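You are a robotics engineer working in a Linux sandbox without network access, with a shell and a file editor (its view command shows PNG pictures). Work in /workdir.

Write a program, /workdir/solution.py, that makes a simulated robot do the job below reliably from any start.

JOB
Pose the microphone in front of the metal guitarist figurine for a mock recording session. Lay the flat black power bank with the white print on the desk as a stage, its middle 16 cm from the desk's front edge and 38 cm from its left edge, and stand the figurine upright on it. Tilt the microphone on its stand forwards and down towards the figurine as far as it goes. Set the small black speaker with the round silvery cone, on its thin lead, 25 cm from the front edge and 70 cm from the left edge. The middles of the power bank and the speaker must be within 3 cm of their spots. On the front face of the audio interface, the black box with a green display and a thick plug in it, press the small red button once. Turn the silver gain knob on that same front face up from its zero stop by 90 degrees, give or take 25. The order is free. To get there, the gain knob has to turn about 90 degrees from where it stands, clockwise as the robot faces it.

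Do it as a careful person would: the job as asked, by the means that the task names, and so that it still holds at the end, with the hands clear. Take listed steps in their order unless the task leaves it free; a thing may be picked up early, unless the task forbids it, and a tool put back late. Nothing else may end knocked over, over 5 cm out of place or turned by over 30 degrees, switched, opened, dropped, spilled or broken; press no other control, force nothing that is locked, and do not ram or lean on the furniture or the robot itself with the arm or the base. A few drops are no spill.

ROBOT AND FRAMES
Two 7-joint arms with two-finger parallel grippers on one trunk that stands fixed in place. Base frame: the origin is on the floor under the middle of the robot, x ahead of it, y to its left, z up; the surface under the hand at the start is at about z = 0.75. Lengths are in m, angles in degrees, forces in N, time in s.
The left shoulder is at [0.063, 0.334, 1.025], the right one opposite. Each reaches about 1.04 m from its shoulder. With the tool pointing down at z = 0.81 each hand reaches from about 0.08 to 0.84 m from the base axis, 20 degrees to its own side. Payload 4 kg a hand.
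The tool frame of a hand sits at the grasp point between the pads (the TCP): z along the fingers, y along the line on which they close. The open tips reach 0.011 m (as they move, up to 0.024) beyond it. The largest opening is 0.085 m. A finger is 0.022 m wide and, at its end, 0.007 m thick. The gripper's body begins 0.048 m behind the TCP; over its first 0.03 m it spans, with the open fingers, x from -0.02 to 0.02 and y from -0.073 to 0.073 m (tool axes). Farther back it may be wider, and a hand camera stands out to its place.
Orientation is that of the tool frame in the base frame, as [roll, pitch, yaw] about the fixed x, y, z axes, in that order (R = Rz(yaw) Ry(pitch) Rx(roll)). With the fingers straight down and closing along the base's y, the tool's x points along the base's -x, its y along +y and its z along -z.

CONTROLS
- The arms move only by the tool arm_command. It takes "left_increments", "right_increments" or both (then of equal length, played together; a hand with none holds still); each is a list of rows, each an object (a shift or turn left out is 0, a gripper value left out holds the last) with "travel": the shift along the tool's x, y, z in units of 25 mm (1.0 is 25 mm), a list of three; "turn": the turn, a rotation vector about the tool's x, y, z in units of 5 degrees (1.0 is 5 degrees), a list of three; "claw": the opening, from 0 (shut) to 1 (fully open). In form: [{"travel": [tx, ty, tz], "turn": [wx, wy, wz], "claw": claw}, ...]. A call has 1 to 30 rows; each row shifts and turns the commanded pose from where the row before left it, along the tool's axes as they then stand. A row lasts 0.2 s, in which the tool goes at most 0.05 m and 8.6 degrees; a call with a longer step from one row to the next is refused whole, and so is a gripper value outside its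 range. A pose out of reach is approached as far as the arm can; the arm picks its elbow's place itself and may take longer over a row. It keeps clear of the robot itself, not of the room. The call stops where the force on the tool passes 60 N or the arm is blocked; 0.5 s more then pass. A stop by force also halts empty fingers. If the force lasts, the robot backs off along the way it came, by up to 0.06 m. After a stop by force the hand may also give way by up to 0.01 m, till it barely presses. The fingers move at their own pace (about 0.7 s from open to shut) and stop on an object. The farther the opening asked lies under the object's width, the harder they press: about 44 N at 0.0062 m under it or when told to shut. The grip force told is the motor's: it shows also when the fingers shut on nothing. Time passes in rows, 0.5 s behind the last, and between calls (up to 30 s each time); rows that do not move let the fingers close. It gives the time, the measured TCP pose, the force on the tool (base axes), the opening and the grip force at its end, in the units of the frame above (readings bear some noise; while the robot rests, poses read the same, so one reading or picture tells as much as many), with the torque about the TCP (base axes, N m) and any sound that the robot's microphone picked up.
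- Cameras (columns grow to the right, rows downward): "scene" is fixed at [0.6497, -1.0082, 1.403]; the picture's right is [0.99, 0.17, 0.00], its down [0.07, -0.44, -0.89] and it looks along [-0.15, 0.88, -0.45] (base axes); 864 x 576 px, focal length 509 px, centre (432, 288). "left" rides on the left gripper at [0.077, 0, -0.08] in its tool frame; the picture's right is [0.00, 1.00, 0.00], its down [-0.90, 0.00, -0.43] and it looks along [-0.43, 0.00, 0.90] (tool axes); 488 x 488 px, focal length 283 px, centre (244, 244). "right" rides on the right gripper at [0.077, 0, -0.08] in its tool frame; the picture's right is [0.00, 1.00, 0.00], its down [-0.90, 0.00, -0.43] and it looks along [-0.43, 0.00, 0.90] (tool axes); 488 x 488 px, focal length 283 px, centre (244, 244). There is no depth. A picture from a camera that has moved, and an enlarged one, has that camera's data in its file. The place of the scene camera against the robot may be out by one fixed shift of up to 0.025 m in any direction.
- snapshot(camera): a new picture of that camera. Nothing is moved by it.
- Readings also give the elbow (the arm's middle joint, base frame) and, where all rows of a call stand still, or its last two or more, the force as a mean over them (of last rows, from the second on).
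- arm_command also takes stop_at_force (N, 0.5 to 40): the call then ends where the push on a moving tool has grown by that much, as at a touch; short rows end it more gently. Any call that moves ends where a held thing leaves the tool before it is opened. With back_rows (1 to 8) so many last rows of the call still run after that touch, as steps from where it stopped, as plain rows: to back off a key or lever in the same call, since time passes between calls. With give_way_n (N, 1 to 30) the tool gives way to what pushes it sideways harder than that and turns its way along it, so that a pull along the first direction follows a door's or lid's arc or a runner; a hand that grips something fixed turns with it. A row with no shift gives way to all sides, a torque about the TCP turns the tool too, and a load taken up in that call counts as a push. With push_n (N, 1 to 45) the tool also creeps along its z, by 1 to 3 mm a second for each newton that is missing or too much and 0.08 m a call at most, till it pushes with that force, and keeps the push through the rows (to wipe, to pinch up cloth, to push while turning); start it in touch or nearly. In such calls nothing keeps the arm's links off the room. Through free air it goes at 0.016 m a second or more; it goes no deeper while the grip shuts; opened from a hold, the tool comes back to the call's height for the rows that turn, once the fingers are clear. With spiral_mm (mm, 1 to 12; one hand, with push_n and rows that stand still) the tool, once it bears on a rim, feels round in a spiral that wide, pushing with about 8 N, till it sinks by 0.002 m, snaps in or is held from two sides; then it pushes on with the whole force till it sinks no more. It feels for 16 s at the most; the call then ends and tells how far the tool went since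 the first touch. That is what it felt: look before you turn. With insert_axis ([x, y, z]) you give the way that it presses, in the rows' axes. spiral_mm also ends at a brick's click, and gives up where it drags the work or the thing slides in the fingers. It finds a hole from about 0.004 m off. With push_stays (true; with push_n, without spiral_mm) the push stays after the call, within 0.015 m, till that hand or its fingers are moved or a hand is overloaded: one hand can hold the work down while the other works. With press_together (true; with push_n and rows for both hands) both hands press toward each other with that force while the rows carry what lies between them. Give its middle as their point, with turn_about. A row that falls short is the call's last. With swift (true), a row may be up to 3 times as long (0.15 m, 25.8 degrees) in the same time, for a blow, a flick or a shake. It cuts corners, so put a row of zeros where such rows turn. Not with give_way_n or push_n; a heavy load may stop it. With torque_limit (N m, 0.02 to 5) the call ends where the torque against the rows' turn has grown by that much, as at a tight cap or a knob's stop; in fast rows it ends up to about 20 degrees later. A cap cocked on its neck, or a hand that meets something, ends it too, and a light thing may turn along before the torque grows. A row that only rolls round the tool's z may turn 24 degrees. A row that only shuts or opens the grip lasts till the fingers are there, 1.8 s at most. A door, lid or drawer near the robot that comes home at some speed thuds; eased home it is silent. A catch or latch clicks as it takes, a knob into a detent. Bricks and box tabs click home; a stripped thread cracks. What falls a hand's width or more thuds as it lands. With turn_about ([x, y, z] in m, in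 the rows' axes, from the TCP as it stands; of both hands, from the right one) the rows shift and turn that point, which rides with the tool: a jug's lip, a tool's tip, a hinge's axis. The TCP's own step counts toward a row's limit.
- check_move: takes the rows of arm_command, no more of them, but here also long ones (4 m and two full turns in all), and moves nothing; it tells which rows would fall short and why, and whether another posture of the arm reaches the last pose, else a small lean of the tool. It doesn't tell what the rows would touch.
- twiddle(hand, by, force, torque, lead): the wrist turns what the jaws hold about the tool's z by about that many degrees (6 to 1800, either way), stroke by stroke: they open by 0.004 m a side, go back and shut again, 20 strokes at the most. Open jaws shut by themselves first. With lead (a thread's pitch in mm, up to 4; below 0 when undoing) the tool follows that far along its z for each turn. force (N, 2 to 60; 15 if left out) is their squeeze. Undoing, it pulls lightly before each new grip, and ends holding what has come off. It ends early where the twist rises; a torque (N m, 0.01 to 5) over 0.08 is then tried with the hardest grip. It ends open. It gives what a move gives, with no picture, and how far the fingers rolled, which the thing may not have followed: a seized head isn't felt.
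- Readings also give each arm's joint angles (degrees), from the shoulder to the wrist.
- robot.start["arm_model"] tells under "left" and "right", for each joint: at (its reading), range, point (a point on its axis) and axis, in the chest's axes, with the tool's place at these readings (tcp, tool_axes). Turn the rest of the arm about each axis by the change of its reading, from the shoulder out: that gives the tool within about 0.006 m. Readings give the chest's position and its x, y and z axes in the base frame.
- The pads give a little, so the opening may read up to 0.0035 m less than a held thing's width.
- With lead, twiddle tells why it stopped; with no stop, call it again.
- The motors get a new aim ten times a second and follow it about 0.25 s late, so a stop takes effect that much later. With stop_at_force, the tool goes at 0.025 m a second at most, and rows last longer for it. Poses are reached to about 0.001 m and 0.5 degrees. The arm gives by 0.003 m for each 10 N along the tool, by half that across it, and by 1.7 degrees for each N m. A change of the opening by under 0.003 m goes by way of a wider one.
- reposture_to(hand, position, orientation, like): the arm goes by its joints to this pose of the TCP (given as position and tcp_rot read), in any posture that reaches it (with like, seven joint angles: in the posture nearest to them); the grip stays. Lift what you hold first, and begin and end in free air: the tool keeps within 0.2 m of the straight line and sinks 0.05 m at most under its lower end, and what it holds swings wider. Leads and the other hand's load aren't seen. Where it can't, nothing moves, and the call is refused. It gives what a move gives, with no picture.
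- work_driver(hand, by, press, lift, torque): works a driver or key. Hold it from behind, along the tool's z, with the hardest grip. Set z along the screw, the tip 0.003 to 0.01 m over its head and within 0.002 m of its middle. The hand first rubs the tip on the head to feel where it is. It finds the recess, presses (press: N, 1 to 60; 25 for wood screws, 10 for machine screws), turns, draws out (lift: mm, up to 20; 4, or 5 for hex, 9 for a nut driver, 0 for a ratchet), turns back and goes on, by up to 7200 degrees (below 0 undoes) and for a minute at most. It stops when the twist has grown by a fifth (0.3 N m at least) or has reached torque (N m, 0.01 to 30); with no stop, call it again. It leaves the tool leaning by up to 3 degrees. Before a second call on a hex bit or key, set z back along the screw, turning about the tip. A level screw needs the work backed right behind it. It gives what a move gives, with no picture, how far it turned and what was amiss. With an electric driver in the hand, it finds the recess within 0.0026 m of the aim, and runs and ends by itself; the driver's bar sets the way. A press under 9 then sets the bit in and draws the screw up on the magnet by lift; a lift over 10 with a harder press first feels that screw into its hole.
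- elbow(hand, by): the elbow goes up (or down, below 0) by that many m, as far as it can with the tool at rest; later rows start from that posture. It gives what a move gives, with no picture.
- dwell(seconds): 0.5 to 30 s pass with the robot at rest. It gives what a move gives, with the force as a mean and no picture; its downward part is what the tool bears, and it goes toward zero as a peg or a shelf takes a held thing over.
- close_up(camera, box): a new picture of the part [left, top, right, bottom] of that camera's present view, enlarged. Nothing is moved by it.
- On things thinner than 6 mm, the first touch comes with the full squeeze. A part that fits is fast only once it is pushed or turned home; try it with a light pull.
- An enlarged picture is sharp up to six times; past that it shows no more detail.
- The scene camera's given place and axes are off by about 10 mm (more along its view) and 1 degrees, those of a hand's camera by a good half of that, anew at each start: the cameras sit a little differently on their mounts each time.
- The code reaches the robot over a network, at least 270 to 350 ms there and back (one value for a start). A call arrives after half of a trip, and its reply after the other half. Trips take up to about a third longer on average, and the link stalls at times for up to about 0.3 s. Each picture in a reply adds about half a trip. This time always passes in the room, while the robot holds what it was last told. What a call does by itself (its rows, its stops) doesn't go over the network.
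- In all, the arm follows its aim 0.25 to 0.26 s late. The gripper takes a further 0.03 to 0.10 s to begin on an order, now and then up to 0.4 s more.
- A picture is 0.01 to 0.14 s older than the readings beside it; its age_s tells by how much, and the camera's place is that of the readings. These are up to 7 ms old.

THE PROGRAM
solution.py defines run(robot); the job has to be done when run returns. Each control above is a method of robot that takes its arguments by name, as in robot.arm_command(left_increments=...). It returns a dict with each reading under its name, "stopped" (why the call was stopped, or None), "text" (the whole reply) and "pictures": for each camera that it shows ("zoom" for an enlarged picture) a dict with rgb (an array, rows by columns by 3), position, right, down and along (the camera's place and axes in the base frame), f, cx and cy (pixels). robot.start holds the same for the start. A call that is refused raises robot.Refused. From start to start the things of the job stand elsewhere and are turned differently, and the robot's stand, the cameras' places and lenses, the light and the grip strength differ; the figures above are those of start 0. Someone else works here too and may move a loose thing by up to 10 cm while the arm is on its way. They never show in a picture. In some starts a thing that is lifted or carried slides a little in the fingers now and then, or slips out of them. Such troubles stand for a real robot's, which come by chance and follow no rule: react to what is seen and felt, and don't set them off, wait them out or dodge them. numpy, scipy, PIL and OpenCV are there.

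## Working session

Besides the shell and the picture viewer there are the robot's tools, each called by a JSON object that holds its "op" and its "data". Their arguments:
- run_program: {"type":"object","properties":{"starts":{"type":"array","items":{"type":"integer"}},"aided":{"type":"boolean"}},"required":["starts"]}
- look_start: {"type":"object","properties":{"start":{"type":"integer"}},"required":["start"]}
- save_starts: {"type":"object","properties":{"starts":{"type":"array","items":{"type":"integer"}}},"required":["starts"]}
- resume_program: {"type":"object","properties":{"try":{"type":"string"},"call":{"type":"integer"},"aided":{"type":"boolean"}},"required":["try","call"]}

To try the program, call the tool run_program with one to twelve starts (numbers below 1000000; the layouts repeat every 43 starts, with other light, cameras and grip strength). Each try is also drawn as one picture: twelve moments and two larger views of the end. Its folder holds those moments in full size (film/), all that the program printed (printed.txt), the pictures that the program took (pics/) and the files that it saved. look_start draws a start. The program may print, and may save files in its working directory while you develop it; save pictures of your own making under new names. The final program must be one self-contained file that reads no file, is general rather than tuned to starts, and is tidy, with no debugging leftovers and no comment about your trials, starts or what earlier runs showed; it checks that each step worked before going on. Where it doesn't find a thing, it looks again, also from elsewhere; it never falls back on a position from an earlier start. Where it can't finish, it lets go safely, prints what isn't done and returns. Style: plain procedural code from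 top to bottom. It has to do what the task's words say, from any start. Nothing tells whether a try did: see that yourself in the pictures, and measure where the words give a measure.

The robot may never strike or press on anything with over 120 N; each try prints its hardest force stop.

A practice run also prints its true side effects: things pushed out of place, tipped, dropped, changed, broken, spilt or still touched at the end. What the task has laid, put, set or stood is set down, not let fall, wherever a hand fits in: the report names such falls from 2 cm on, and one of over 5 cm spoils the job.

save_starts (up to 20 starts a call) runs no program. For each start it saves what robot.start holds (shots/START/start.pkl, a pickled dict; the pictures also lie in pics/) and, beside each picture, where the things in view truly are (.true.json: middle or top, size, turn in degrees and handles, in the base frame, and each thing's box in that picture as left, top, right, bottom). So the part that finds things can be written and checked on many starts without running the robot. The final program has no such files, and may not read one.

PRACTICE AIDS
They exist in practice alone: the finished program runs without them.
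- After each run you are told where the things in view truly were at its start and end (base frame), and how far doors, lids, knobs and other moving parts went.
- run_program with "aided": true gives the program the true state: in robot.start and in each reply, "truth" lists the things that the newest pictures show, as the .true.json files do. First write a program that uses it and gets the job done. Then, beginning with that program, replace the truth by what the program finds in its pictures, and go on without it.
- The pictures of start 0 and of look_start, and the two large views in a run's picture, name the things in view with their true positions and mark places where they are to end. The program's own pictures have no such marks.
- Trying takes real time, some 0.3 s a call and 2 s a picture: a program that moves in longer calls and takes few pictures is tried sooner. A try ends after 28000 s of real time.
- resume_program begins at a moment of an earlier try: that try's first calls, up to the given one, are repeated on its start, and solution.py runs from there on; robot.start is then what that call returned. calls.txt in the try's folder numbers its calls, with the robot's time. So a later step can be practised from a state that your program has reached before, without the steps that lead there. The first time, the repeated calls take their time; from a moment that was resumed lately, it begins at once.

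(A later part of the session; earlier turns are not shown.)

{"op": "run_program", "data": {"starts": [0,3,4,6,8,9,10,11,12,13,17,18], "aided": true}}

```text
start 0: the program ran to its end; ended at 491 s after 254 calls; force stops 0; side effects: none; picture: runs/027_start0/film.png
truly, at the start (base frame, m): power bank middle [0.405, -0.089, 0.76], turned -90.0 degrees; desk front strip top [0.405, -0.35, 0.75], turned -90.0 degrees; guitarist figurine middle [0.363, -0.19, 0.839], turned 5.0 degrees; microphone middle [0.806, 0.145, 1.135], turned to -20.0 degrees (shut -25.0, open 25.0); gain knob middle [0.891, -0.153, 0.774], turned to 0.0 degrees (shut 0.0, open 270.0); small speaker middle [0.639, -0.478, 0.758], turned -139.0 degrees
truly, at the end (base frame, m): power bank middle [0.422, 0.135, 0.76], turned 180.0 degrees; desk front strip top [0.405, -0.35, 0.75], turned -90.0 degrees; guitarist figurine middle [0.428, 0.144, 0.859], turned 65.0 degrees; microphone middle [0.758, 0.13, 1.103], turned to 25.0 degrees (shut -25.0, open 25.0); phantom power button middle [0.898, -0.173, 0.774], slid to -0.0 (shut 0.0, open 0.003); gain knob middle [0.89, -0.152, 0.774], turned to 89.2 degrees (shut 0.0, open 270.0); small speaker middle [0.514, -0.184, 0.758], turned -139.0 degrees; white wiring sheet middle [0.67, 0.238, 0.814], its own corners [[0.563, 0.308, 0.82], [0.64, 0.118, 0.78], [0.778, 0.17, 0.798], [0.699, 0.359, 0.846]], 100% lying open; white test notes sheet middle [0.646, 0.196, 0.802], its own corners [[0.54, 0.268, 0.806], [0.614, 0.074, 0.778], [0.753, 0.126, 0.785], [0.677, 0.316, 0.836]], 100% lying open; left alt key middle [0.72, -0.382, 0.775], slid to -0.0 (shut 0.0, open 0.004); system key middle [0.717, -0.359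, 0.775], slid to -0.0 (shut 0.0, open 0.004); left control key middle [0.715, -0.335, 0.775], slid to -0.0 (shut 0.0, open 0.004); microphone lead middle [0.814, 0.192, 0.968]; space key middle [0.729, -0.453, 0.775], slid to -0.0 (shut 0.0, open 0.004); z key middle [0.738, -0.373, 0.775], slid to -0.0 (shut 0.0, open 0.004); x key middle [0.741, -0.392, 0.775], slid to -0.0 (shut 0.0, open 0.004)
truly, parts that move: microphone turns from -25 (shut) to 25 (open) degrees: -20 at the start, -20 to 25 on the way, 25 at the end; gain knob turns from 0 (shut) to 270 (open) degrees: 0 at the start, 0 to 89.3 on the way, 89.2 at the end; head thumb screw turns from 0 (shut) to 180 (open) degrees: 0 at the start, 0 to 0 on the way, 0 at the end; microphone pole slides from 0 (shut) to 60 (open) mm: -0 at the start, -0 to -0 on the way, -0 at the end; mute button slides from 0 (shut) to 3 (open) mm: -0 at the start, -0 to -0 on the way, -0 at the end; left alt key slides from 0 (shut) to 4 (open) mm: -0 at the start, -0 to -0 on the way, -0 at the end; system key slides from 0 (shut) to 4 (open) mm: -0 at the start, -0 to -0 on the way, -0 at the end; left control key slides from 0 (shut) to 4 (open) mm: -0 at the start, -0 to -0 on the way, -0 at the end
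The job is done.

start 3: the program ran to its end; ended at 456 s after 243 calls; force stops 0; side effects: none; picture: runs/027_start3/film.png
truly, at the start (base frame, m): power bank middle [0.375, 0.061, 0.76], turned -90.0 degrees; desk front strip top [0.405, -0.3, 0.75], turned -90.0 degrees; guitarist figurine middle [0.386, -0.118, 0.839], turned -21.0 degrees; microphone middle [0.806, 0.195, 1.135], turned to -20.0 degrees (shut -25.0, open 25.0); gain knob middle [0.891, -0.103, 0.774], turned to 0.0 degrees (shut 0.0, open 270.0); small speaker middle [0.557, -0.271, 0.758], turned -7.0 degrees
truly, at the end (base frame, m): power bank middle [0.421, 0.183, 0.76], turned 180.0 degrees; desk front strip top [0.405, -0.3, 0.75], turned -90.0 degrees; guitarist figurine middle [0.426, 0.192, 0.859], turned 65.0 degrees; microphone middle [0.758, 0.18, 1.103], turned to 25.0 degrees (shut -25.0, open 25.0); phantom power button middle [0.898, -0.123, 0.774], slid to -0.0 (shut 0.0, open 0.003); gain knob middle [0.89, -0.102, 0.774], turned to 92.0 degrees (shut 0.0, open 270.0); small speaker middle [0.51, -0.135, 0.759], turned -7.0 degrees; white wiring sheet middle [0.67, 0.288, 0.814], its own corners [[0.563, 0.358, 0.82], [0.64, 0.168, 0.78], [0.778, 0.22, 0.798], [0.699, 0.409, 0.846]], 100% lying open; white test notes sheet middle [0.646, 0.246, 0.802], its own corners [[0.54, 0.318, 0.806], [0.615, 0.124, 0.778], [0.753, 0.176, 0.785], [0.677, 0.366, 0.836]], 100% lying open; microphone lead middle [0.814, 0.242, 0.968]; stubby screwdriver middle [0.6, -0.51, 0.766], turned 20.0 degrees; head thumb screw middle [0.822, 0.178, 1.03], turned to 0.0 degrees (shut 0.0, open 180.0); space key middle [0.729, -0.403, 0.775], slid to -0.0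 (shut 0.0, open 0.004); left alt key middle [0.72, -0.332, 0.775], slid to -0.0 (shut 0.0, open 0.004); red tin lid middle [0.654, 0.267, 0.77], turned -72.0 degrees; system key middle [0.717, -0.309, 0.775], slid to -0.0 (shut 0.0, open 0.004)
truly, parts that move: microphone turns from -25 (shut) to 25 (open) degrees: -20 at the start, -20 to 25 on the way, 25 at the end; gain knob turns from 0 (shut) to 270 (open) degrees: 0 at the start, 0 to 92 on the way, 92 at the end; head thumb screw turns from 0 (shut) to 180 (open) degrees: 0 at the start, 0 to 0 on the way, 0 at the end; microphone pole slides from 0 (shut) to 60 (open) mm: -0 at the start, -0 to -0 on the way, -0 at the end; mute button slides from 0 (shut) to 3 (open) mm: -0 at the start, -0 to -0 on the way, -0 at the end; space key slides from 0 (shut) to 4 (open) mm: -0 at the start, -0 to -0 on the way, -0 at the end; left alt key slides from 0 (shut) to 4 (open) mm: -0 at the start, -0 to -0 on the way, -0 at the end; system key slides from 0 (shut) to 4 (open) mm: -0 at the start, -0 to -0 on the way, -0 at the end
Trouble in arrange things: the power bank slipped out
The job is done.

start 4: the program ran to its end; ended at 404 s after 219 calls; force stops 0; side effects: none; picture: runs/027_start4/film.png
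truly, at the start (base frame, m): power bank middle [0.434, 0.112, 0.76], turned -90.0 degrees; desk front strip top [0.455, -0.25, 0.75], turned -90.0 degrees; guitarist figurine middle [0.391, -0.044, 0.839], turned -63.0 degrees; microphone middle [0.856, 0.245, 1.135], turned to -20.0 degrees (shut -25.0, open 25.0); gain knob middle [0.941, -0.053, 0.774], turned to 0.0 degrees (shut 0.0, open 270.0); small speaker middle [0.655, -0.202, 0.758], turned 100.0 degrees
truly, at the end (base frame, m): power bank middle [0.469, 0.233, 0.76], turned -180.0 degrees; desk front strip top [0.455, -0.25, 0.75], turned -90.0 degrees; guitarist figurine middle [0.475, 0.242, 0.859], turned 66.0 degrees; microphone middle [0.808, 0.23, 1.103], turned to 25.0 degrees (shut -25.0, open 25.0); phantom power button middle [0.949, -0.074, 0.774], slid to -0.0 (shut 0.0, open 0.003); gain knob middle [0.941, -0.053, 0.774], turned to 86.2 degrees (shut 0.0, open 270.0); small speaker middle [0.562, -0.085, 0.758], turned 100.0 degrees; stubby screwdriver middle [0.65, -0.46, 0.766], turned 20.0 degrees; white test notes sheet middle [0.696, 0.296, 0.802], its own corners [[0.59, 0.368, 0.806], [0.665, 0.174, 0.778], [0.803, 0.226, 0.785], [0.727, 0.416, 0.836]], 100% lying open; white wiring sheet middle [0.72, 0.338, 0.814], its own corners [[0.613, 0.408, 0.82], [0.69, 0.218, 0.78], [0.828, 0.27, 0.798], [0.749, 0.459, 0.846]], 100% lying open; pen middle [0.66, -0.55, 0.755], turned -20.0 degrees; mute button middle [0.646, 0.165, 0.781], slid to -0.0 (shut 0.0, open 0.003); space key middle [0.779, -0.353, 0.775], slid to -0.0 (shut 0.0, open 0.004); head thumb screw middle [0.872, 0.228, 1.03], turned to 0.0 degrees (shut 0.0, open 180.0); right alt key middle [0.788, -0.424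, 0.775], slid to -0.0 (shut 0.0, open 0.004); microphone lead middle [0.864, 0.292, 0.968]
truly, parts that move: microphone turns from -25 (shut) to 25 (open) degrees: -20 at the start, -20 to 25 on the way, 25 at the end; gain knob turns from 0 (shut) to 270 (open) degrees: 0 at the start, 0 to 86.2 on the way, 86.2 at the end; head thumb screw turns from 0 (shut) to 180 (open) degrees: 0 at the start, 0 to 0 on the way, 0 at the end; mute button slides from 0 (shut) to 3 (open) mm: -0 at the start, -0 to -0 on the way, -0 at the end; microphone pole slides from 0 (shut) to 60 (open) mm: -0 at the start, -0 to -0 on the way, -0 at the end; space key slides from 0 (shut) to 4 (open) mm: -0 at the start, -0 to -0 on the way, -0 at the end; left alt key slides from 0 (shut) to 4 (open) mm: -0 at the start, -0 to -0 on the way, -0 at the end; right alt key slides from 0 (shut) to 4 (open) mm: -0 at the start, -0 to -0 on the way, -0 at the end
The job is done.

start 6: the program ran to its end; ended at 497 s after 252 calls; force stops 0; side effects: none; picture: runs/027_start6/film.png
truly, at the start (base frame, m): power bank middle [0.403, -0.016, 0.76], turned -90.0 degrees; desk front strip top [0.405, -0.3, 0.75], turned -90.0 degrees; guitarist figurine middle [0.43, -0.147, 0.839], turned -124.0 degrees; microphone middle [0.806, 0.195, 1.135], turned to -20.0 degrees (shut -25.0, open 25.0); phantom power button middle [0.899, -0.124, 0.774], slid to -0.0 (shut 0.0, open 0.003); gain knob middle [0.891, -0.103, 0.774], turned to 0.0 degrees (shut 0.0, open 270.0); small speaker middle [0.68, -0.197, 0.758], turned 145.0 degrees
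truly, at the end (base frame, m): power bank middle [0.419, 0.183, 0.76], turned -180.0 degrees; desk front strip top [0.405, -0.3, 0.75], turned -90.0 degrees; guitarist figurine middle [0.422, 0.191, 0.859], turned 64.0 degrees; microphone middle [0.758, 0.18, 1.103], turned to 25.0 degrees (shut -25.0, open 25.0); phantom power button middle [0.898, -0.122, 0.774], slid to -0.0 (shut 0.0, open 0.003); gain knob middle [0.891, -0.101, 0.774], turned to 87.6 degrees (shut 0.0, open 270.0); small speaker middle [0.511, -0.135, 0.758], turned 146.0 degrees; white wiring sheet middle [0.67, 0.288, 0.814], its own corners [[0.563, 0.358, 0.82], [0.64, 0.168, 0.78], [0.778, 0.22, 0.798], [0.699, 0.409, 0.846]], 100% lying open; white test notes sheet middle [0.646, 0.246, 0.802], its own corners [[0.54, 0.318, 0.806], [0.615, 0.124, 0.778], [0.753, 0.176, 0.785], [0.677, 0.366, 0.836]], 100% lying open; microphone lead middle [0.814, 0.242, 0.968]; stubby screwdriver middle [0.6, -0.51, 0.766], turned 20.0 degrees; head thumb screw middle [0.822, 0.178, 1.03], turned to 0.0 degrees (shut 0.0, open 180.0); space key middle [0.729, -0.403, 0.775], slid to -0.0 (shut 0.0, open 0.004); left alt key middle [0.72, -0.332, 0.775], slid to -0.0 (shut 0.0, open 0.004); system key middle [0.717, -0.309, 0.775], slid to -0.0 (shut 0.0, open 0.004); v key middle [0.745, -0.379, 0.775], slid to -0.0 (shut 0.0, open 0.004)
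truly, parts that move: microphone turns from -25 (shut) to 25 (open) degrees: -20 at the start, -20 to 25 on the way, 25 at the end; phantom power button slides from 0 (shut) to 3 (open) mm: -0 at the start, -0 to 3 on the way, -0 at the end; gain knob turns from 0 (shut) to 270 (open) degrees: 0 at the start, 0 to 87.6 on the way, 87.6 at the end; head thumb screw turns from 0 (shut) to 180 (open) degrees: 0 at the start, 0 to 0 on the way, 0 at the end; microphone pole slides from 0 (shut) to 60 (open) mm: -0 at the start, -0 to -0 on the way, -0 at the end; mute button slides from 0 (shut) to 3 (open) mm: -0 at the start, -0 to -0 on the way, -0 at the end; system key slides from 0 (shut) to 4 (open) mm: -0 at the start, -0 to -0 on the way, -0 at the end; left control key slides from 0 (shut) to 4 (open) mm: -0 at the start, -0 to -0 on the way, -0 at the end
The job is done.

start 8: the program ran to its end; ended at 406 s after 215 calls; force stops 0; side effects: none; picture: runs/027_start8/film.png
truly, at the start (base frame, m): power bank middle [0.45, 0.19, 0.76], turned -90.0 degrees; desk front strip top [0.405, -0.25, 0.75], turned -90.0 degrees; guitarist figurine middle [0.425, -0.065, 0.839], turned -66.0 degrees; microphone middle [0.806, 0.245, 1.135], turned to -20.0 degrees (shut -25.0, open 25.0); gain knob middle [0.891, -0.053, 0.774], turned to 0.0 degrees (shut 0.0, open 270.0); small speaker middle [0.716, -0.069, 0.758], turned 90.0 degrees
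truly, at the end (base frame, m): power bank middle [0.419, 0.233, 0.76], turned 180.0 degrees; desk front strip top [0.405, -0.25, 0.75], turned -90.0 degrees; guitarist figurine middle [0.423, 0.244, 0.859], turned 66.0 degrees; microphone middle [0.758, 0.23, 1.103], turned to 25.0 degrees (shut -25.0, open 25.0); phantom power button middle [0.899, -0.074, 0.774], slid to -0.0 (shut 0.0, open 0.003); gain knob middle [0.891, -0.053, 0.774], turned to 91.1 degrees (shut 0.0, open 270.0); small speaker middle [0.511, -0.086, 0.759], turned 90.0 degrees; stubby screwdriver middle [0.6, -0.46, 0.766], turned 20.0 degrees; white test notes sheet middle [0.646, 0.296, 0.802], its own corners [[0.54, 0.368, 0.806], [0.615, 0.174, 0.778], [0.753, 0.226, 0.785], [0.677, 0.416, 0.836]], 100% lying open; white wiring sheet middle [0.67, 0.338, 0.814], its own corners [[0.563, 0.408, 0.82], [0.64, 0.218, 0.78], [0.778, 0.27, 0.798], [0.699, 0.459, 0.846]], 100% lying open; head thumb screw middle [0.822, 0.228, 1.03], turned to 0.0 degrees (shut 0.0, open 180.0); microphone lead middle [0.814, 0.292, 0.968]; space key middle [0.729, -0.353, 0.775], slid to -0.0 (shut 0.0, open 0.004); right alt key middle [0.738, -0.424, 0.775], slid to -0.0 (shut 0.0, open 0.004); mute box lead middle [0.693, 0.217, 0.816]; microphone pole middle [0.819, 0.25, 0.952], slid to -0.0 (shut 0.0, open 0.06)
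truly, parts that move: microphone turns from -25 (shut) to 25 (open) degrees: -20 at the start, -20 to 25 on the way, 25 at the end; gain knob turns from 0 (shut) to 270 (open) degrees: 0 at the start, 0 to 91.1 on the way, 91.1 at the end; head thumb screw turns from 0 (shut) to 180 (open) degrees: 0 at the start, 0 to 0 on the way, 0 at the end; microphone pole slides from 0 (shut) to 60 (open) mm: -0 at the start, -0 to -0 on the way, -0 at the end; mute button slides from 0 (shut) to 3 (open) mm: -0 at the start, -0 to -0 on the way, -0 at the end; left alt key slides from 0 (shut) to 4 (open) mm: -0 at the start, -0 to -0 on the way, -0 at the end; space key slides from 0 (shut) to 4 (open) mm: -0 at the start, -0 to -0 on the way, -0 at the end; right alt key slides from 0 (shut) to 4 (open) mm: -0 at the start, -0 to -0 on the way, -0 at the end
The job is done.

start 9: the program ran to its end; ended at 393 s after 215 calls; force stops 0; side effects: none; picture: runs/027_start9/film.png
truly, at the start (base frame, m): power bank middle [0.47, 0.161, 0.76], turned -90.0 degrees; desk front strip top [0.455, -0.25, 0.75], turned -90.0 degrees; guitarist figurine middle [0.478, -0.099, 0.839], turned 89.0 degrees; microphone middle [0.856, 0.245, 1.135], turned to -20.0 degrees (shut -25.0, open 25.0); gain knob middle [0.941, -0.052, 0.774], turned to 0.0 degrees (shut 0.0, open 270.0); small speaker middle [0.612, -0.25, 0.758], turned 69.0 degrees
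truly, at the end (base frame, m): power bank middle [0.47, 0.233, 0.76], turned 180.0 degrees; desk front strip top [0.455, -0.25, 0.75], turned -90.0 degrees; guitarist figurine middle [0.476, 0.243, 0.859], turned 65.0 degrees; microphone middle [0.808, 0.23, 1.103], turned to 25.0 degrees (shut -25.0, open 25.0); phantom power button middle [0.949, -0.075, 0.774], slid to -0.0 (shut 0.0, open 0.003); gain knob middle [0.941, -0.054, 0.774], turned to 86.2 degrees (shut 0.0, open 270.0); small speaker middle [0.561, -0.086, 0.758], turned 69.0 degrees; stubby screwdriver middle [0.65, -0.46, 0.766], turned 20.0 degrees; white test notes sheet middle [0.696, 0.296, 0.802], its own corners [[0.59, 0.368, 0.806], [0.664, 0.174, 0.778], [0.802, 0.226, 0.785], [0.727, 0.416, 0.836]], 100% lying open; white wiring sheet middle [0.72, 0.338, 0.814], its own corners [[0.613, 0.408, 0.82], [0.69, 0.218, 0.78], [0.828, 0.27, 0.798], [0.749, 0.459, 0.846]], 100% lying open; pen middle [0.66, -0.55, 0.755], turned -20.0 degrees; mute button middle [0.646, 0.165, 0.781], slid to -0.0 (shut 0.0, open 0.003); space key middle [0.779, -0.353, 0.775], slid to -0.0 (shut 0.0, open 0.004); red tin lid middle [0.704, 0.317, 0.77], turned -72.0 degrees; head thumb screw middle [0.872, 0.228, 1.03], turned to 0.0 degrees (shut 0.0, open 180.0); right alt key middle [0.788, -0.424, 0.775], slid to -0.0 (shut 0.0, open 0.004)
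truly, parts that move: microphone turns from -25 (shut) to 25 (open) degrees: -20 at the start, -20 to 25 on the way, 25 at the end; gain knob turns from 0 (shut) to 270 (open) degrees: 0 at the start, 0 to 86.3 on the way, 86.2 at the end; mute button slides from 0 (shut) to 3 (open) mm: -0 at the start, -0 to -0 on the way, -0 at the end; head thumb screw turns from 0 (shut) to 180 (open) degrees: 0 at the start, 0 to 0 on the way, 0 at the end; microphone pole slides from 0 (shut) to 60 (open) mm: -0 at the start, -0 to -0 on the way, -0 at the end; space key slides from 0 (shut) to 4 (open) mm: -0 at the start, -0 to -0 on the way, -0 at the end; right alt key slides from 0 (shut) to 4 (open) mm: -0 at the start, -0 to -0 on the way, -0 at the end; function key slides from 0 (shut) to 4 (open) mm: -0 at the start, -0 to -0 on the way, -0 at the end
The job is done.

start 10: the program ran to its end; ended at 501 s after 271 calls; force stops 0; side effects: none; picture: runs/027_start10/film.png
truly, at the start (base frame, m): power bank middle [0.42, 0.09, 0.76], turned -90.0 degrees; desk front strip top [0.405, -0.3, 0.75], turned -90.0 degrees; guitarist figurine middle [0.425, -0.132, 0.839], turned 127.0 degrees; microphone middle [0.806, 0.195, 1.135], turned to -20.0 degrees (shut -25.0, open 25.0); gain knob middle [0.891, -0.103, 0.774], turned to 0.0 degrees (shut 0.0, open 270.0); small speaker middle [0.625, -0.417, 0.758], turned 58.0 degrees
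truly, at the end (base frame, m): power bank middle [0.421, 0.182, 0.76], turned 180.0 degrees; desk front strip top [0.405, -0.3, 0.75], turned -90.0 degrees; guitarist figurine middle [0.427, 0.189, 0.859], turned 66.0 degrees; microphone middle [0.758, 0.18, 1.103], turned to 25.0 degrees (shut -25.0, open 25.0); phantom power button middle [0.899, -0.124, 0.774], slid to -0.0 (shut 0.0, open 0.003); gain knob middle [0.891, -0.103, 0.774], turned to 89.4 degrees (shut 0.0, open 270.0); small speaker middle [0.513, -0.139, 0.758], turned 57.0 degrees; white wiring sheet middle [0.67, 0.288, 0.814], its own corners [[0.563, 0.358, 0.82], [0.64, 0.168, 0.78], [0.778, 0.22, 0.798], [0.699, 0.409, 0.846]], 100% lying open; white test notes sheet middle [0.646, 0.246, 0.802], its own corners [[0.54, 0.318, 0.806], [0.615, 0.124, 0.778], [0.753, 0.176, 0.785], [0.677, 0.366, 0.836]], 100% lying open; microphone lead middle [0.814, 0.242, 0.968]; stubby screwdriver middle [0.6, -0.51, 0.766], turned 20.0 degrees; space key middle [0.729, -0.403, 0.775], slid to -0.0 (shut 0.0, open 0.004); left alt key middle [0.72, -0.332, 0.775], slid to -0.0 (shut 0.0, open 0.004); system key middle [0.717, -0.309, 0.775], slid to -0.0 (shut 0.0, open 0.004); red tin lid middle [0.654, 0.267, 0.77], turned -72.0 degrees; v key middle [0.745, -0.379, 0.775], slid to -0.0 (shut 0.0, open 0.004)
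truly, parts that move: microphone turns from -25 (shut) to 25 (open) degrees: -20 at the start, -20 to 25 on the way, 25 at the end; gain knob turns from 0 (shut) to 270 (open) degrees: 0 at the start, 0 to 89.4 on the way, 89.4 at the end; head thumb screw turns from 0 (shut) to 180 (open) degrees: 0 at the start, 0 to 0 on the way, 0 at the end; microphone pole slides from 0 (shut) to 60 (open) mm: -0 at the start, -0 to -0 on the way, -0 at the end; mute button slides from 0 (shut) to 3 (open) mm: -0 at the start, -0 to -0 on the way, -0 at the end; space key slides from 0 (shut) to 4 (open) mm: -0 at the start, -0 to -0 on the way, -0 at the end; left alt key slides from 0 (shut) to 4 (open) mm: -0 at the start, -0 to -0 on the way, -0 at the end; system key slides from 0 (shut) to 4 (open) mm: -0 at the start, -0 to -0 on the way, -0 at the end
Trouble in arrange things: stopped in row 13 (left hand): the held thing left the tool; the commanded pose is now the measured one
Trouble in arrange things: stopped in row 9 (left hand): the held thing left the tool; the commanded pose is now the measured one
The job is done.

start 11: the program ran to its end; ended at 577 s after 302 calls; force stops 0; side effects: none; picture: runs/027_start11/film.png
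truly, at the start (base frame, m): power bank middle [0.381, 0.024, 0.76], turned -90.0 degrees; desk front strip top [0.355, -0.3, 0.75], turned -90.0 degrees; guitarist figurine middle [0.366, -0.099, 0.839], turned 2.0 degrees; microphone middle [0.756, 0.195, 1.135], turned to -20.0 degrees (shut -25.0, open 25.0); phantom power button middle [0.849, -0.124, 0.774], slid to -0.0 (shut 0.0, open 0.003); gain knob middle [0.841, -0.103, 0.774], turned to 0.0 degrees (shut 0.0, open 270.0); small speaker middle [0.519, -0.159, 0.758], turned -173.0 degrees
truly, at the end (base frame, m): power bank middle [0.369, 0.183, 0.76], turned -180.0 degrees; desk front strip top [0.355, -0.3, 0.75], turned -90.0 degrees; guitarist figurine middle [0.376, 0.19, 0.859], turned 63.0 degrees; microphone middle [0.708, 0.18, 1.103], turned to 25.0 degrees (shut -25.0, open 25.0); phantom power button middle [0.849, -0.123, 0.774], slid to -0.0 (shut 0.0, open 0.003); gain knob middle [0.841, -0.102, 0.774], turned to 88.8 degrees (shut 0.0, open 270.0); small speaker middle [0.461, -0.136, 0.758], turned -172.0 degrees; microphone lead middle [0.764, 0.242, 0.968]; head thumb screw middle [0.772, 0.178, 1.03], turned to 0.0 degrees (shut 0.0, open 180.0); white wiring sheet middle [0.62, 0.288, 0.814], its own corners [[0.513, 0.358, 0.82], [0.59, 0.168, 0.78], [0.728, 0.22, 0.798], [0.649, 0.409, 0.846]], 100% lying open; white test notes sheet middle [0.596, 0.246, 0.802], its own corners [[0.49, 0.318, 0.806], [0.565, 0.124, 0.778], [0.703, 0.176, 0.785], [0.627, 0.366, 0.836]], 100% lying open; microphone pole middle [0.769, 0.2, 0.952], slid to -0.0 (shut 0.0, open 0.06); space key middle [0.679, -0.403, 0.775], slid to -0.0 (shut 0.0, open 0.004); orange paper sheet middle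 [0.688, 0.301, 0.819], its own corners [[0.579, 0.367, 0.834], [0.661, 0.18, 0.785], [0.798, 0.235, 0.803], [0.715, 0.422, 0.85]], 100% lying open; left alt key middle [0.67, -0.332, 0.775], slid to -0.0 (shut 0.0, open 0.004); red tin lid middle [0.604, 0.267, 0.77], turned -72.0 degrees
truly, parts that move: microphone turns from -25 (shut) to 25 (open) degrees: -20 at the start, -20 to 25 on the way, 25 at the end; phantom power button slides from 0 (shut) to 3 (open) mm: -0 at the start, -0 to 3 on the way, -0 at the end; gain knob turns from 0 (shut) to 270 (open) degrees: 0 at the start, 0 to 88.8 on the way, 88.8 at the end; head thumb screw turns from 0 (shut) to 180 (open) degrees: 0 at the start, 0 to 0 on the way, 0 at the end; microphone pole slides from 0 (shut) to 60 (open) mm: -0 at the start, -0 to -0 on the way, -0 at the end; mute button slides from 0 (shut) to 3 (open) mm: -0 at the start, -0 to -0 on the way, -0 at the end; space key slides from 0 (shut) to 4 (open) mm: -0 at the start, -0 to -0 on the way, -0 at the end; left alt key slides from 0 (shut) to 4 (open) mm: -0 at the start, -0 to -0 on the way, -0 at the end
Trouble in arrange things: stopped in row 2 (left hand): the held thing left the tool; the commanded pose is now the measured one
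Trouble in arrange things: stopped in row 12 (left hand): the held thing left the tool; the commanded pose is now the measured one
The job is done.

start 12: the program ran to its end; ended at 363 s after 215 calls; force stops 0; side effects: none; picture: runs/027_start12/film.png
truly, at the start (base frame, m): power bank middle [0.46, 0.132, 0.76], turned -90.0 degrees; desk front strip top [0.455, -0.3, 0.75], turned -90.0 degrees; guitarist figurine middle [0.491, -0.08, 0.839], turned 7.0 degrees; microphone middle [0.856, 0.195, 1.135], turned to -20.0 degrees (shut -25.0, open 25.0); gain knob middle [0.941, -0.103, 0.774], turned to 0.0 degrees (shut 0.0, open 270.0); small speaker middle [0.597, -0.323, 0.758], turned -144.0 degrees
truly, at the end (base frame, m): power bank middle [0.471, 0.182, 0.76], turned -180.0 degrees; desk front strip top [0.455, -0.3, 0.75], turned -90.0 degrees; guitarist figurine middle [0.474, 0.189, 0.859], turned 64.0 degrees; microphone middle [0.808, 0.18, 1.103], turned to 25.0 degrees (shut -25.0, open 25.0); phantom power button middle [0.948, -0.124, 0.774], slid to -0.0 (shut 0.0, open 0.003); gain knob middle [0.94, -0.103, 0.774], turned to 88.9 degrees (shut 0.0, open 270.0); small speaker middle [0.561, -0.136, 0.758], turned -144.0 degrees; stubby screwdriver middle [0.65, -0.51, 0.766], turned 20.0 degrees; white wiring sheet middle [0.72, 0.288, 0.814], its own corners [[0.613, 0.358, 0.82], [0.69, 0.168, 0.78], [0.828, 0.22, 0.798], [0.749, 0.409, 0.846]], 100% lying open; white test notes sheet middle [0.696, 0.246, 0.802], its own corners [[0.59, 0.318, 0.806], [0.665, 0.124, 0.778], [0.803, 0.176, 0.785], [0.727, 0.366, 0.836]], 100% lying open; space key middle [0.779, -0.403, 0.775], slid to -0.0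 (shut 0.0, open 0.004); left alt key middle [0.77, -0.332, 0.775], slid to -0.0 (shut 0.0, open 0.004); system key middle [0.767, -0.309, 0.775], slid to -0.0 (shut 0.0, open 0.004); red tin lid middle [0.704, 0.267, 0.77], turned -72.0 degrees; v key middle [0.795, -0.379, 0.775], slid to -0.0 (shut 0.0, open 0.004); c key middle [0.793, -0.361, 0.775], slid to -0.0 (shut 0.0, open 0.004)
truly, parts that move: microphone turns from -25 (shut) to 25 (open) degrees: -20 at the start, -20 to 25 on the way, 25 at the end; gain knob turns from 0 (shut) to 270 (open) degrees: 0 at the start, 0 to 88.9 on the way, 88.9 at the end; head thumb screw turns from 0 (shut) to 180 (open) degrees: 0 at the start, 0 to 0 on the way, 0 at the end; mute button slides from 0 (shut) to 3 (open) mm: -0 at the start, -0 to -0 on the way, -0 at the end; microphone pole slides from 0 (shut) to 60 (open) mm: -0 at the start, -0 to -0 on the way, -0 at the end; space key slides from 0 (shut) to 4 (open) mm: -0 at the start, -0 to -0 on the way, -0 at the end; left alt key slides from 0 (shut) to 4 (open) mm: -0 at the start, -0 to -0 on the way, -0 at the end; system key slides from 0 (shut) to 4 (open) mm: -0 at the start, -0 to -0 on the way, -0 at the end
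The job is done.

start 13: the program ran to its end; ended at 451 s after 243 calls; force stops 0; side effects: none; picture: runs/027_start13/film.png
truly, at the start (base frame, m): power bank middle [0.4, 0.149, 0.76], turned -90.0 degrees; desk front strip top [0.405, -0.25, 0.75], turned -90.0 degrees; guitarist figurine middle [0.396, 0.041, 0.839], turned -48.0 degrees; microphone middle [0.806, 0.245, 1.135], turned to -20.0 degrees (shut -25.0, open 25.0); gain knob middle [0.891, -0.053, 0.774], turned to 0.0 degrees (shut 0.0, open 270.0); small speaker middle [0.57, -0.339, 0.758], turned 7.0 degrees
truly, at the end (base frame, m): power bank middle [0.421, 0.233, 0.76], turned 180.0 degrees; desk front strip top [0.405, -0.25, 0.75], turned -90.0 degrees; guitarist figurine middle [0.429, 0.24, 0.859], turned 65.0 degrees; microphone middle [0.758, 0.23, 1.103], turned to 25.0 degrees (shut -25.0, open 25.0); phantom power button middle [0.899, -0.074, 0.774], slid to -0.0 (shut 0.0, open 0.003); gain knob middle [0.891, -0.053, 0.774], turned to 91.7 degrees (shut 0.0, open 270.0); small speaker middle [0.511, -0.087, 0.758], turned 8.0 degrees; white test notes sheet middle [0.646, 0.296, 0.802], its own corners [[0.54, 0.368, 0.806], [0.615, 0.174, 0.778], [0.753, 0.226, 0.785], [0.677, 0.416, 0.836]], 100% lying open; stubby screwdriver middle [0.6, -0.46, 0.766], turned 20.0 degrees; white wiring sheet middle [0.67, 0.338, 0.814], its own corners [[0.563, 0.408, 0.82], [0.64, 0.218, 0.78], [0.778, 0.27, 0.798], [0.699, 0.459, 0.846]], 100% lying open; head thumb screw middle [0.822, 0.228, 1.03], turned to 0.0 degrees (shut 0.0, open 180.0); microphone lead middle [0.814, 0.292, 0.968]; microphone pole middle [0.819, 0.25, 0.952], slid to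 -0.0 (shut 0.0, open 0.06); space key middle [0.729, -0.353, 0.775], slid to -0.0 (shut 0.0, open 0.004); mute box lead middle [0.693, 0.217, 0.816]; right alt key middle [0.738, -0.424, 0.775], slid to -0.0 (shut 0.0, open 0.004)
truly, parts that move: microphone turns from -25 (shut) to 25 (open) degrees: -20 at the start, -20 to 25 on the way, 25 at the end; gain knob turns from 0 (shut) to 270 (open) degrees: 0 at the start, 0 to 91.7 on the way, 91.7 at the end; head thumb screw turns from 0 (shut) to 180 (open) degrees: 0 at the start, 0 to 0 on the way, 0 at the end; microphone pole slides from 0 (shut) to 60 (open) mm: -0 at the start, -0 to -0 on the way, -0 at the end; mute button slides from 0 (shut) to 3 (open) mm: -0 at the start, -0 to -0 on the way, -0 at the end; space key slides from 0 (shut) to 4 (open) mm: -0 at the start, -0 to -0 on the way, -0 at the end; right alt key slides from 0 (shut) to 4 (open) mm: -0 at the start, -0 to -0 on the way, -0 at the end; function key slides from 0 (shut) to 4 (open) mm: -0 at the start, -0 to -0 on the way, -0 at the end
The job is done.

start 17: the program ran to its end; ended at 394 s after 218 calls; force stops 0; side effects: none; picture: runs/027_start17/film.png
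truly, at the start (base frame, m): power bank middle [0.367, 0.0, 0.76], turned -90.0 degrees; desk front strip top [0.405, -0.35, 0.75], turned -90.0 degrees; guitarist figurine middle [0.396, -0.174, 0.839], turned 116.0 degrees; microphone middle [0.806, 0.145, 1.135], turned to -20.0 degrees (shut -25.0, open 25.0); gain knob middle [0.891, -0.153, 0.774], turned to 0.0 degrees (shut 0.0, open 270.0); small speaker middle [0.585, -0.272, 0.758], turned -109.0 degrees
truly, at the end (base frame, m): power bank middle [0.42, 0.133, 0.76], turned 180.0 degrees; desk front strip top [0.405, -0.35, 0.75], turned -90.0 degrees; guitarist figurine middle [0.425, 0.142, 0.859], turned 65.0 degrees; microphone middle [0.758, 0.13, 1.103], turned to 25.0 degrees (shut -25.0, open 25.0); phantom power button middle [0.899, -0.175, 0.774], slid to -0.0 (shut 0.0, open 0.003); gain knob middle [0.891, -0.154, 0.774], turned to 89.8 degrees (shut 0.0, open 270.0); small speaker middle [0.513, -0.185, 0.758], turned -108.0 degrees; white wiring sheet middle [0.67, 0.238, 0.814], its own corners [[0.563, 0.308, 0.82], [0.64, 0.118, 0.78], [0.778, 0.17, 0.798], [0.699, 0.359, 0.846]], 100% lying open; left alt key middle [0.72, -0.382, 0.775], slid to -0.0 (shut 0.0, open 0.004); system key middle [0.717, -0.359, 0.775], slid to -0.0 (shut 0.0, open 0.004); white test notes sheet middle [0.646, 0.196, 0.802], its own corners [[0.54, 0.268, 0.806], [0.614, 0.074, 0.778], [0.753, 0.126, 0.785], [0.677, 0.316, 0.836]], 100% lying open; left control key middle [0.715, -0.335, 0.775], slid to -0.0 (shut 0.0, open 0.004); space key middle [0.729, -0.453, 0.775], slid to -0.0 (shut 0.0, open 0.004); microphone lead middle [0.814, 0.192, 0.968]; z key middle [0.738, -0.373, 0.775], slid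 to -0.0 (shut 0.0, open 0.004); x key middle [0.741, -0.392, 0.775], slid to -0.0 (shut 0.0, open 0.004)
truly, parts that move: microphone turns from -25 (shut) to 25 (open) degrees: -20 at the start, -20 to 25 on the way, 25 at the end; gain knob turns from 0 (shut) to 270 (open) degrees: 0 at the start, 0 to 89.8 on the way, 89.8 at the end; head thumb screw turns from 0 (shut) to 180 (open) degrees: 0 at the start, 0 to 0 on the way, 0 at the end; microphone pole slides from 0 (shut) to 60 (open) mm: -0 at the start, -0 to -0 on the way, -0 at the end; mute button slides from 0 (shut) to 3 (open) mm: -0 at the start, -0 to -0 on the way, -0 at the end; left alt key slides from 0 (shut) to 4 (open) mm: -0 at the start, -0 to -0 on the way, -0 at the end; system key slides from 0 (shut) to 4 (open) mm: -0 at the start, -0 to -0 on the way, -0 at the end; left control key slides from 0 (shut) to 4 (open) mm: -0 at the start, -0 to -0 on the way, -0 at the end
The job is done.

start 18: the program ran to its end; ended at 397 s after 217 calls; force stops 0; side effects: none; picture: runs/027_start18/film.png
truly, at the start (base frame, m): power bank middle [0.42, 0.07, 0.76], turned -90.0 degrees; desk front strip top [0.455, -0.35, 0.75], turned -90.0 degrees; guitarist figurine middle [0.447, -0.178, 0.839], turned -76.0 degrees; microphone middle [0.856, 0.145, 1.135], turned to -20.0 degrees (shut -25.0, open 25.0); phantom power button middle [0.949, -0.174, 0.774], slid to -0.0 (shut 0.0, open 0.003); gain knob middle [0.941, -0.153, 0.774], turned to 0.0 degrees (shut 0.0, open 270.0); small speaker middle [0.735, -0.18, 0.758], turned 30.0 degrees
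truly, at the end (base frame, m): power bank middle [0.471, 0.134, 0.76], turned -180.0 degrees; desk front strip top [0.455, -0.35, 0.75], turned -90.0 degrees; guitarist figurine middle [0.475, 0.14, 0.859], turned 65.0 degrees; microphone middle [0.808, 0.13, 1.103], turned to 25.0 degrees (shut -25.0, open 25.0); phantom power button middle [0.948, -0.173, 0.774], slid to -0.0 (shut 0.0, open 0.003); gain knob middle [0.94, -0.152, 0.774], turned to 88.4 degrees (shut 0.0, open 270.0); small speaker middle [0.56, -0.188, 0.758], turned 29.0 degrees; white wiring sheet middle [0.72, 0.238, 0.814], its own corners [[0.613, 0.308, 0.82], [0.69, 0.118, 0.78], [0.828, 0.17, 0.798], [0.749, 0.359, 0.846]], 100% lying open; stubby screwdriver middle [0.65, -0.56, 0.766], turned 20.0 degrees; left alt key middle [0.77, -0.382, 0.775], slid to -0.0 (shut 0.0, open 0.004); system key middle [0.767, -0.359, 0.775], slid to -0.0 (shut 0.0, open 0.004); white test notes sheet middle [0.696, 0.196, 0.802], its own corners [[0.59, 0.268, 0.806], [0.664, 0.074, 0.778], [0.803, 0.126, 0.785], [0.727, 0.316, 0.836]], 100% lying open; left control key middle [0.765, -0.335, 0.775], slid to -0.0 (shut 0.0, open 0.004); space key middle [0.779, -0.453, 0.775], slid to -0.0 (shut 0.0, open 0.004); z key middle [0.788, -0.373, 0.775], slid to -0.0 (shut 0.0, open 0.004); x key middle [0.791, -0.392, 0.775], slid to -0.0 (shut 0.0, open 0.004)
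truly, parts that move: microphone turns from -25 (shut) to 25 (open) degrees: -20 at the start, -20 to 25 on the way, 25 at the end; phantom power button slides from 0 (shut) to 3 (open) mm: -0 at the start, -0 to 2.1 on the way, -0 at the end; gain knob turns from 0 (shut) to 270 (open) degrees: 0 at the start, 0 to 88.4 on the way, 88.4 at the end; mute button slides from 0 (shut) to 3 (open) mm: -0 at the start, -0 to -0 on the way, -0 at the end; head thumb screw turns from 0 (shut) to 180 (open) degrees: 0 at the start, 0 to 0 on the way, 0 at the end; left alt key slides from 0 (shut) to 4 (open) mm: -0 at the start, -0 to -0 on the way, -0 at the end; system key slides from 0 (shut) to 4 (open) mm: -0 at the start, -0 to -0 on the way, -0 at the end; left control key slides from 0 (shut) to 4 (open) mm: -0 at the start, -0 to -0 on the way, -0 at the end
The job is done.
```

```bash
cd /workdir; for d in runs/027_start*; do echo "$d: clicks: $(grep push_button $d/log.txt | grep -o "click" | wc -l)  lit: $(grep BUTTON_IS_LIT $d/log.txt | tr -d '\n' | tr -s ' ')  thuds: $(grep -c thud $d/log.txt) tilt: $(grep HEAD_TILT $d/log.txt | tr -d '\n' | tr -s ' ') ptr: $(grep POINTER $d/log.txt | tr -d '\n' | tr -s ' ')"; done; grep -h click runs/027_start*/log.txt | cut -c1-330 | head -14; ls runs/027_start0/pics | tail -20
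```

```text
runs/027_start0: clicks: 1  lit:  BUTTON_IS_LIT 0.0 BUTTON_IS_LIT 1.0  thuds: 0 tilt:  HEAD_TILT 21.0 HEAD_TILT 65.0 ptr:  POINTER_ANGLE 218.0 POINTER_ANGLE 310.0
runs/027_start10: clicks: 1  lit:  BUTTON_IS_LIT 0.0 BUTTON_IS_LIT 1.0  thuds: 0 tilt:  HEAD_TILT 21.0 HEAD_TILT 65.0 ptr:  POINTER_ANGLE 224.0 POINTER_ANGLE 316.0
runs/027_start11: clicks: 1  lit:  BUTTON_IS_LIT 0.0 BUTTON_IS_LIT 1.0  thuds: 0 tilt:  HEAD_TILT 21.0 HEAD_TILT 65.0 ptr:  POINTER_ANGLE 226.0 POINTER_ANGLE 308.0
runs/027_start12: clicks: 1  lit:  BUTTON_IS_LIT 0.0 BUTTON_IS_LIT 1.0  thuds: 0 tilt:  HEAD_TILT 20.0 HEAD_TILT 65.0 ptr:  POINTER_ANGLE 222.0 POINTER_ANGLE 314.0
runs/027_start13: clicks: 1  lit:  BUTTON_IS_LIT 0.0 BUTTON_IS_LIT 1.0  thuds: 0 tilt:  HEAD_TILT 21.0 HEAD_TILT 65.0 ptr:  POINTER_ANGLE 226.0 POINTER_ANGLE 318.0
runs/027_start17: clicks: 1  lit:  BUTTON_IS_LIT 0.0 BUTTON_IS_LIT 1.0  thuds: 0 tilt:  HEAD_TILT 21.0 HEAD_TILT 65.0 ptr:  POINTER_ANGLE 222.0 POINTER_ANGLE 316.0
runs/027_start18: clicks: 1  lit:  BUTTON_IS_LIT 0.0 BUTTON_IS_LIT 1.0  thuds: 0 tilt:  HEAD_TILT 21.0 HEAD_TILT 65.0 ptr:  POINTER_ANGLE 226.0 POINTER_ANGLE 318.0
runs/027_start3: clicks: 1  lit:  BUTTON_IS_LIT 0.0 BUTTON_IS_LIT 1.0  thuds: 0 tilt:  HEAD_TILT 20.0 HEAD_TILT 65.0 ptr:  POINTER_ANGLE 222.0 POINTER_ANGLE 320.0
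runs/027_start4: clicks: 1  lit:  BUTTON_IS_LIT 0.0 BUTTON_IS_LIT 1.0  thuds: 0 tilt:  HEAD_TILT 21.0 HEAD_TILT 65.0 ptr:  POINTER_ANGLE 222.0 POINTER_ANGLE 312.0
runs/027_start6: clicks: 1  lit:  BUTTON_IS_LIT 0.0 BUTTON_IS_LIT 1.0  thuds: 0 tilt:  HEAD_TILT 20.0 HEAD_TILT 64.0 ptr:  POINTER_ANGLE 224.0 POINTER_ANGLE 312.0
runs/027_start8: clicks: 1  lit:  BUTTON_IS_LIT 0.0 BUTTON_IS_LIT 1.0  thuds: 0 tilt:  HEAD_TILT 21.0 HEAD_TILT 65.0 ptr:  POINTER_ANGLE 220.0 POINTER_ANGLE 320.0
runs/027_start9: clicks: 1  lit:  BUTTON_IS_LIT 0.0 BUTTON_IS_LIT 1.0  thuds: 0 tilt:  HEAD_TILT 20.0 HEAD_TILT 64.0 ptr:  POINTER_ANGLE 224.0 POINTER_ANGLE 312.0
191 393 press_button/push_button r [0.8773, -0.1818, 0.7876] F [-4.1, -1.2, 0.2] w 0.0 q [6, 66, -4, 54, -10, 26, 23] e [0.45, -0.3, 1.2] p[0.422,0.135,0.76]180/0 g[0.428,0.144,0.859]65/0 mi-20.0 ph0.0027 ga89.2 s[0.514,-0.184,0.758]-139/0  ['heard: click']
208 405 press_button/push_button r [0.8765, -0.1317, 0.7865] F [-2.1, -0.6, 0.5] w 0.0 q [9, 67, -7, 53, -1, 24, 12] e [0.44, -0.28, 1.19] p[0.421,0.182,0.76]180/0 g[0.427,0.189,0.859]66/0 mi-20.0 ph0.002 ga89.4 s[0.513,-0.139,0.758]57/0  ['heard: click']
239 482 press_button/push_button r [0.8286, -0.1308, 0.7897] F [-5.4, -1.9, 2.0] w 0.0 q [7, 62, -14, 62, 15, 26, -1] e [0.43, -0.29, 1.22] p[0.369,0.183,0.76]-180/0 g[0.376,0.19,0.859]63/0 mi-20.0 ph0.003 ga88.8 s[0.461,-0.136,0.758]-172/0  ['heard: click']
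151 275 press_button/push_button r [0.9257, -0.1318, 0.7862] F [-3.4, -1.1, 1.3] w 0.0 q [8, 73, -8, 42, -4, 25, 16] e [0.46, -0.28, 1.15] p[0.471,0.182,0.76]-180/0 g[0.474,0.189,0.859]64/0 mi-20.0 ph0.0026 ga88.9 s[0.561,-0.136,0.758]-144/0  ['heard: click']
181 358 press_button/push_button r [0.8769, -0.0817, 0.7876] F [-4.4, -1.2, 0.8] w 0.0001 q [14, 68, -5, 51, 0, 23, 7] e [0.44, -0.25, 1.18] p[0.421,0.233,0.76]180/0 g[0.429,0.24,0.859]65/0 mi-20.0 ph0.0027 ga91.7 s[0.511,-0.087,0.758]8/0  ['heard: click']
155 299 press_button/push_button r [0.8788, -0.1839, 0.7889] F [-5.4, -1.4, 2.8] w 0.0 q [3, 66, -10, 53, -3, 26, 19] e [0.45, -0.31, 1.2] p[0.42,0.133,0.76]180/0 g[0.425,0.142,0.859]65/0 mi-20.0 ph0.003 ga89.8 s[0.513,-0.185,0.758]-108/0  ['heard: click']
154 301 press_button/push_button r [0.9255, -0.1824, 0.7855] F [-2.0, -1.7, 0.7] w 0.0 q [4, 72, -8, 43, -6, 26, 21] e [0.46, -0.31, 1.15] p[0.471,0.134,0.76]-180/0 g[0.475,0.14,0.859]65/0 mi-20.0 ph0.0021 ga88.4 s[0.56,-0.188,0.758]29/0  ['heard: click']
181 361 press_button/push_button r [0.8762, -0.1315, 0.7869] F [-2.8, -1.1, 0.5] w 0.0001 q [7, 67, -13, 53, 10, 24, 5] e [0.44, -0.29, 1.19] p[0.421,0.183,0.76]180/0 g[0.426,0.192,0.859]65/0 mi-20.0 ph0.0023 ga92.0 s[0.51,-0.135,0.759]-7/2  ['heard: click']
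156 306 press_button/push_button r [0.9266, -0.0825, 0.7855] F [-3.2, -1.5, 1.0] w 0.0 q [13, 75, -5, 38, -3, 25, 10] e [0.46, -0.24, 1.14] p[0.469,0.233,0.76]-180/0 g[0.475,0.242,0.859]66/0 mi-20.0 ph0.003 ga86.2 s[0.562,-0.085,0.758]100/0  ['heard: click']
189 401 press_button/push_button r [0.8769, -0.1305, 0.7874] F [-3.7, -1.1, 1.9] w 0.0 q [9, 67, -7, 53, 0, 24, 11] e [0.45, -0.27, 1.19] p[0.419,0.183,0.76]-180/0 g[0.422,0.191,0.859]64/0 mi-20.0 ph0.003 ga87.6 s[0.511,-0.135,0.758]146/0  ['heard: click']
154 312 press_button/push_button r [0.8777, -0.083, 0.788] F [-4.1, -1.5, 0.9] w 0.0 q [10, 69, -16, 51, 20, 24, -5] e [0.45, -0.27, 1.18] p[0.419,0.233,0.76]180/0 g[0.423,0.244,0.859]66/0 mi-20.0 ph0.003 ga91.1 s[0.511,-0.086,0.759]90/3  ['heard: click']
152 297 press_button/push_button r [0.9262, -0.084, 0.7858] F [-3.0, -0.1, 1.2] w 0.0003 q [12, 75, -6, 39, -3, 25, 12] e [0.46, -0.25, 1.14] p[0.47,0.233,0.76]180/0 g[0.476,0.243,0.859]65/0 mi-20.0 ph0.0027 ga86.2 s[0.561,-0.086,0.758]69/0  ['heard: click']
233_zoom.json
233_zoom.png
239_left.json
239_left.png
241_left.json
241_left.png
244_left.json
244_left.png
246_left.json
246_left.png
283_left.json
283_left.png
287_left.json
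287_left.png
289_left.json
289_left.png
291_right.json
291_right.png
293_right.json
293_right.png
```

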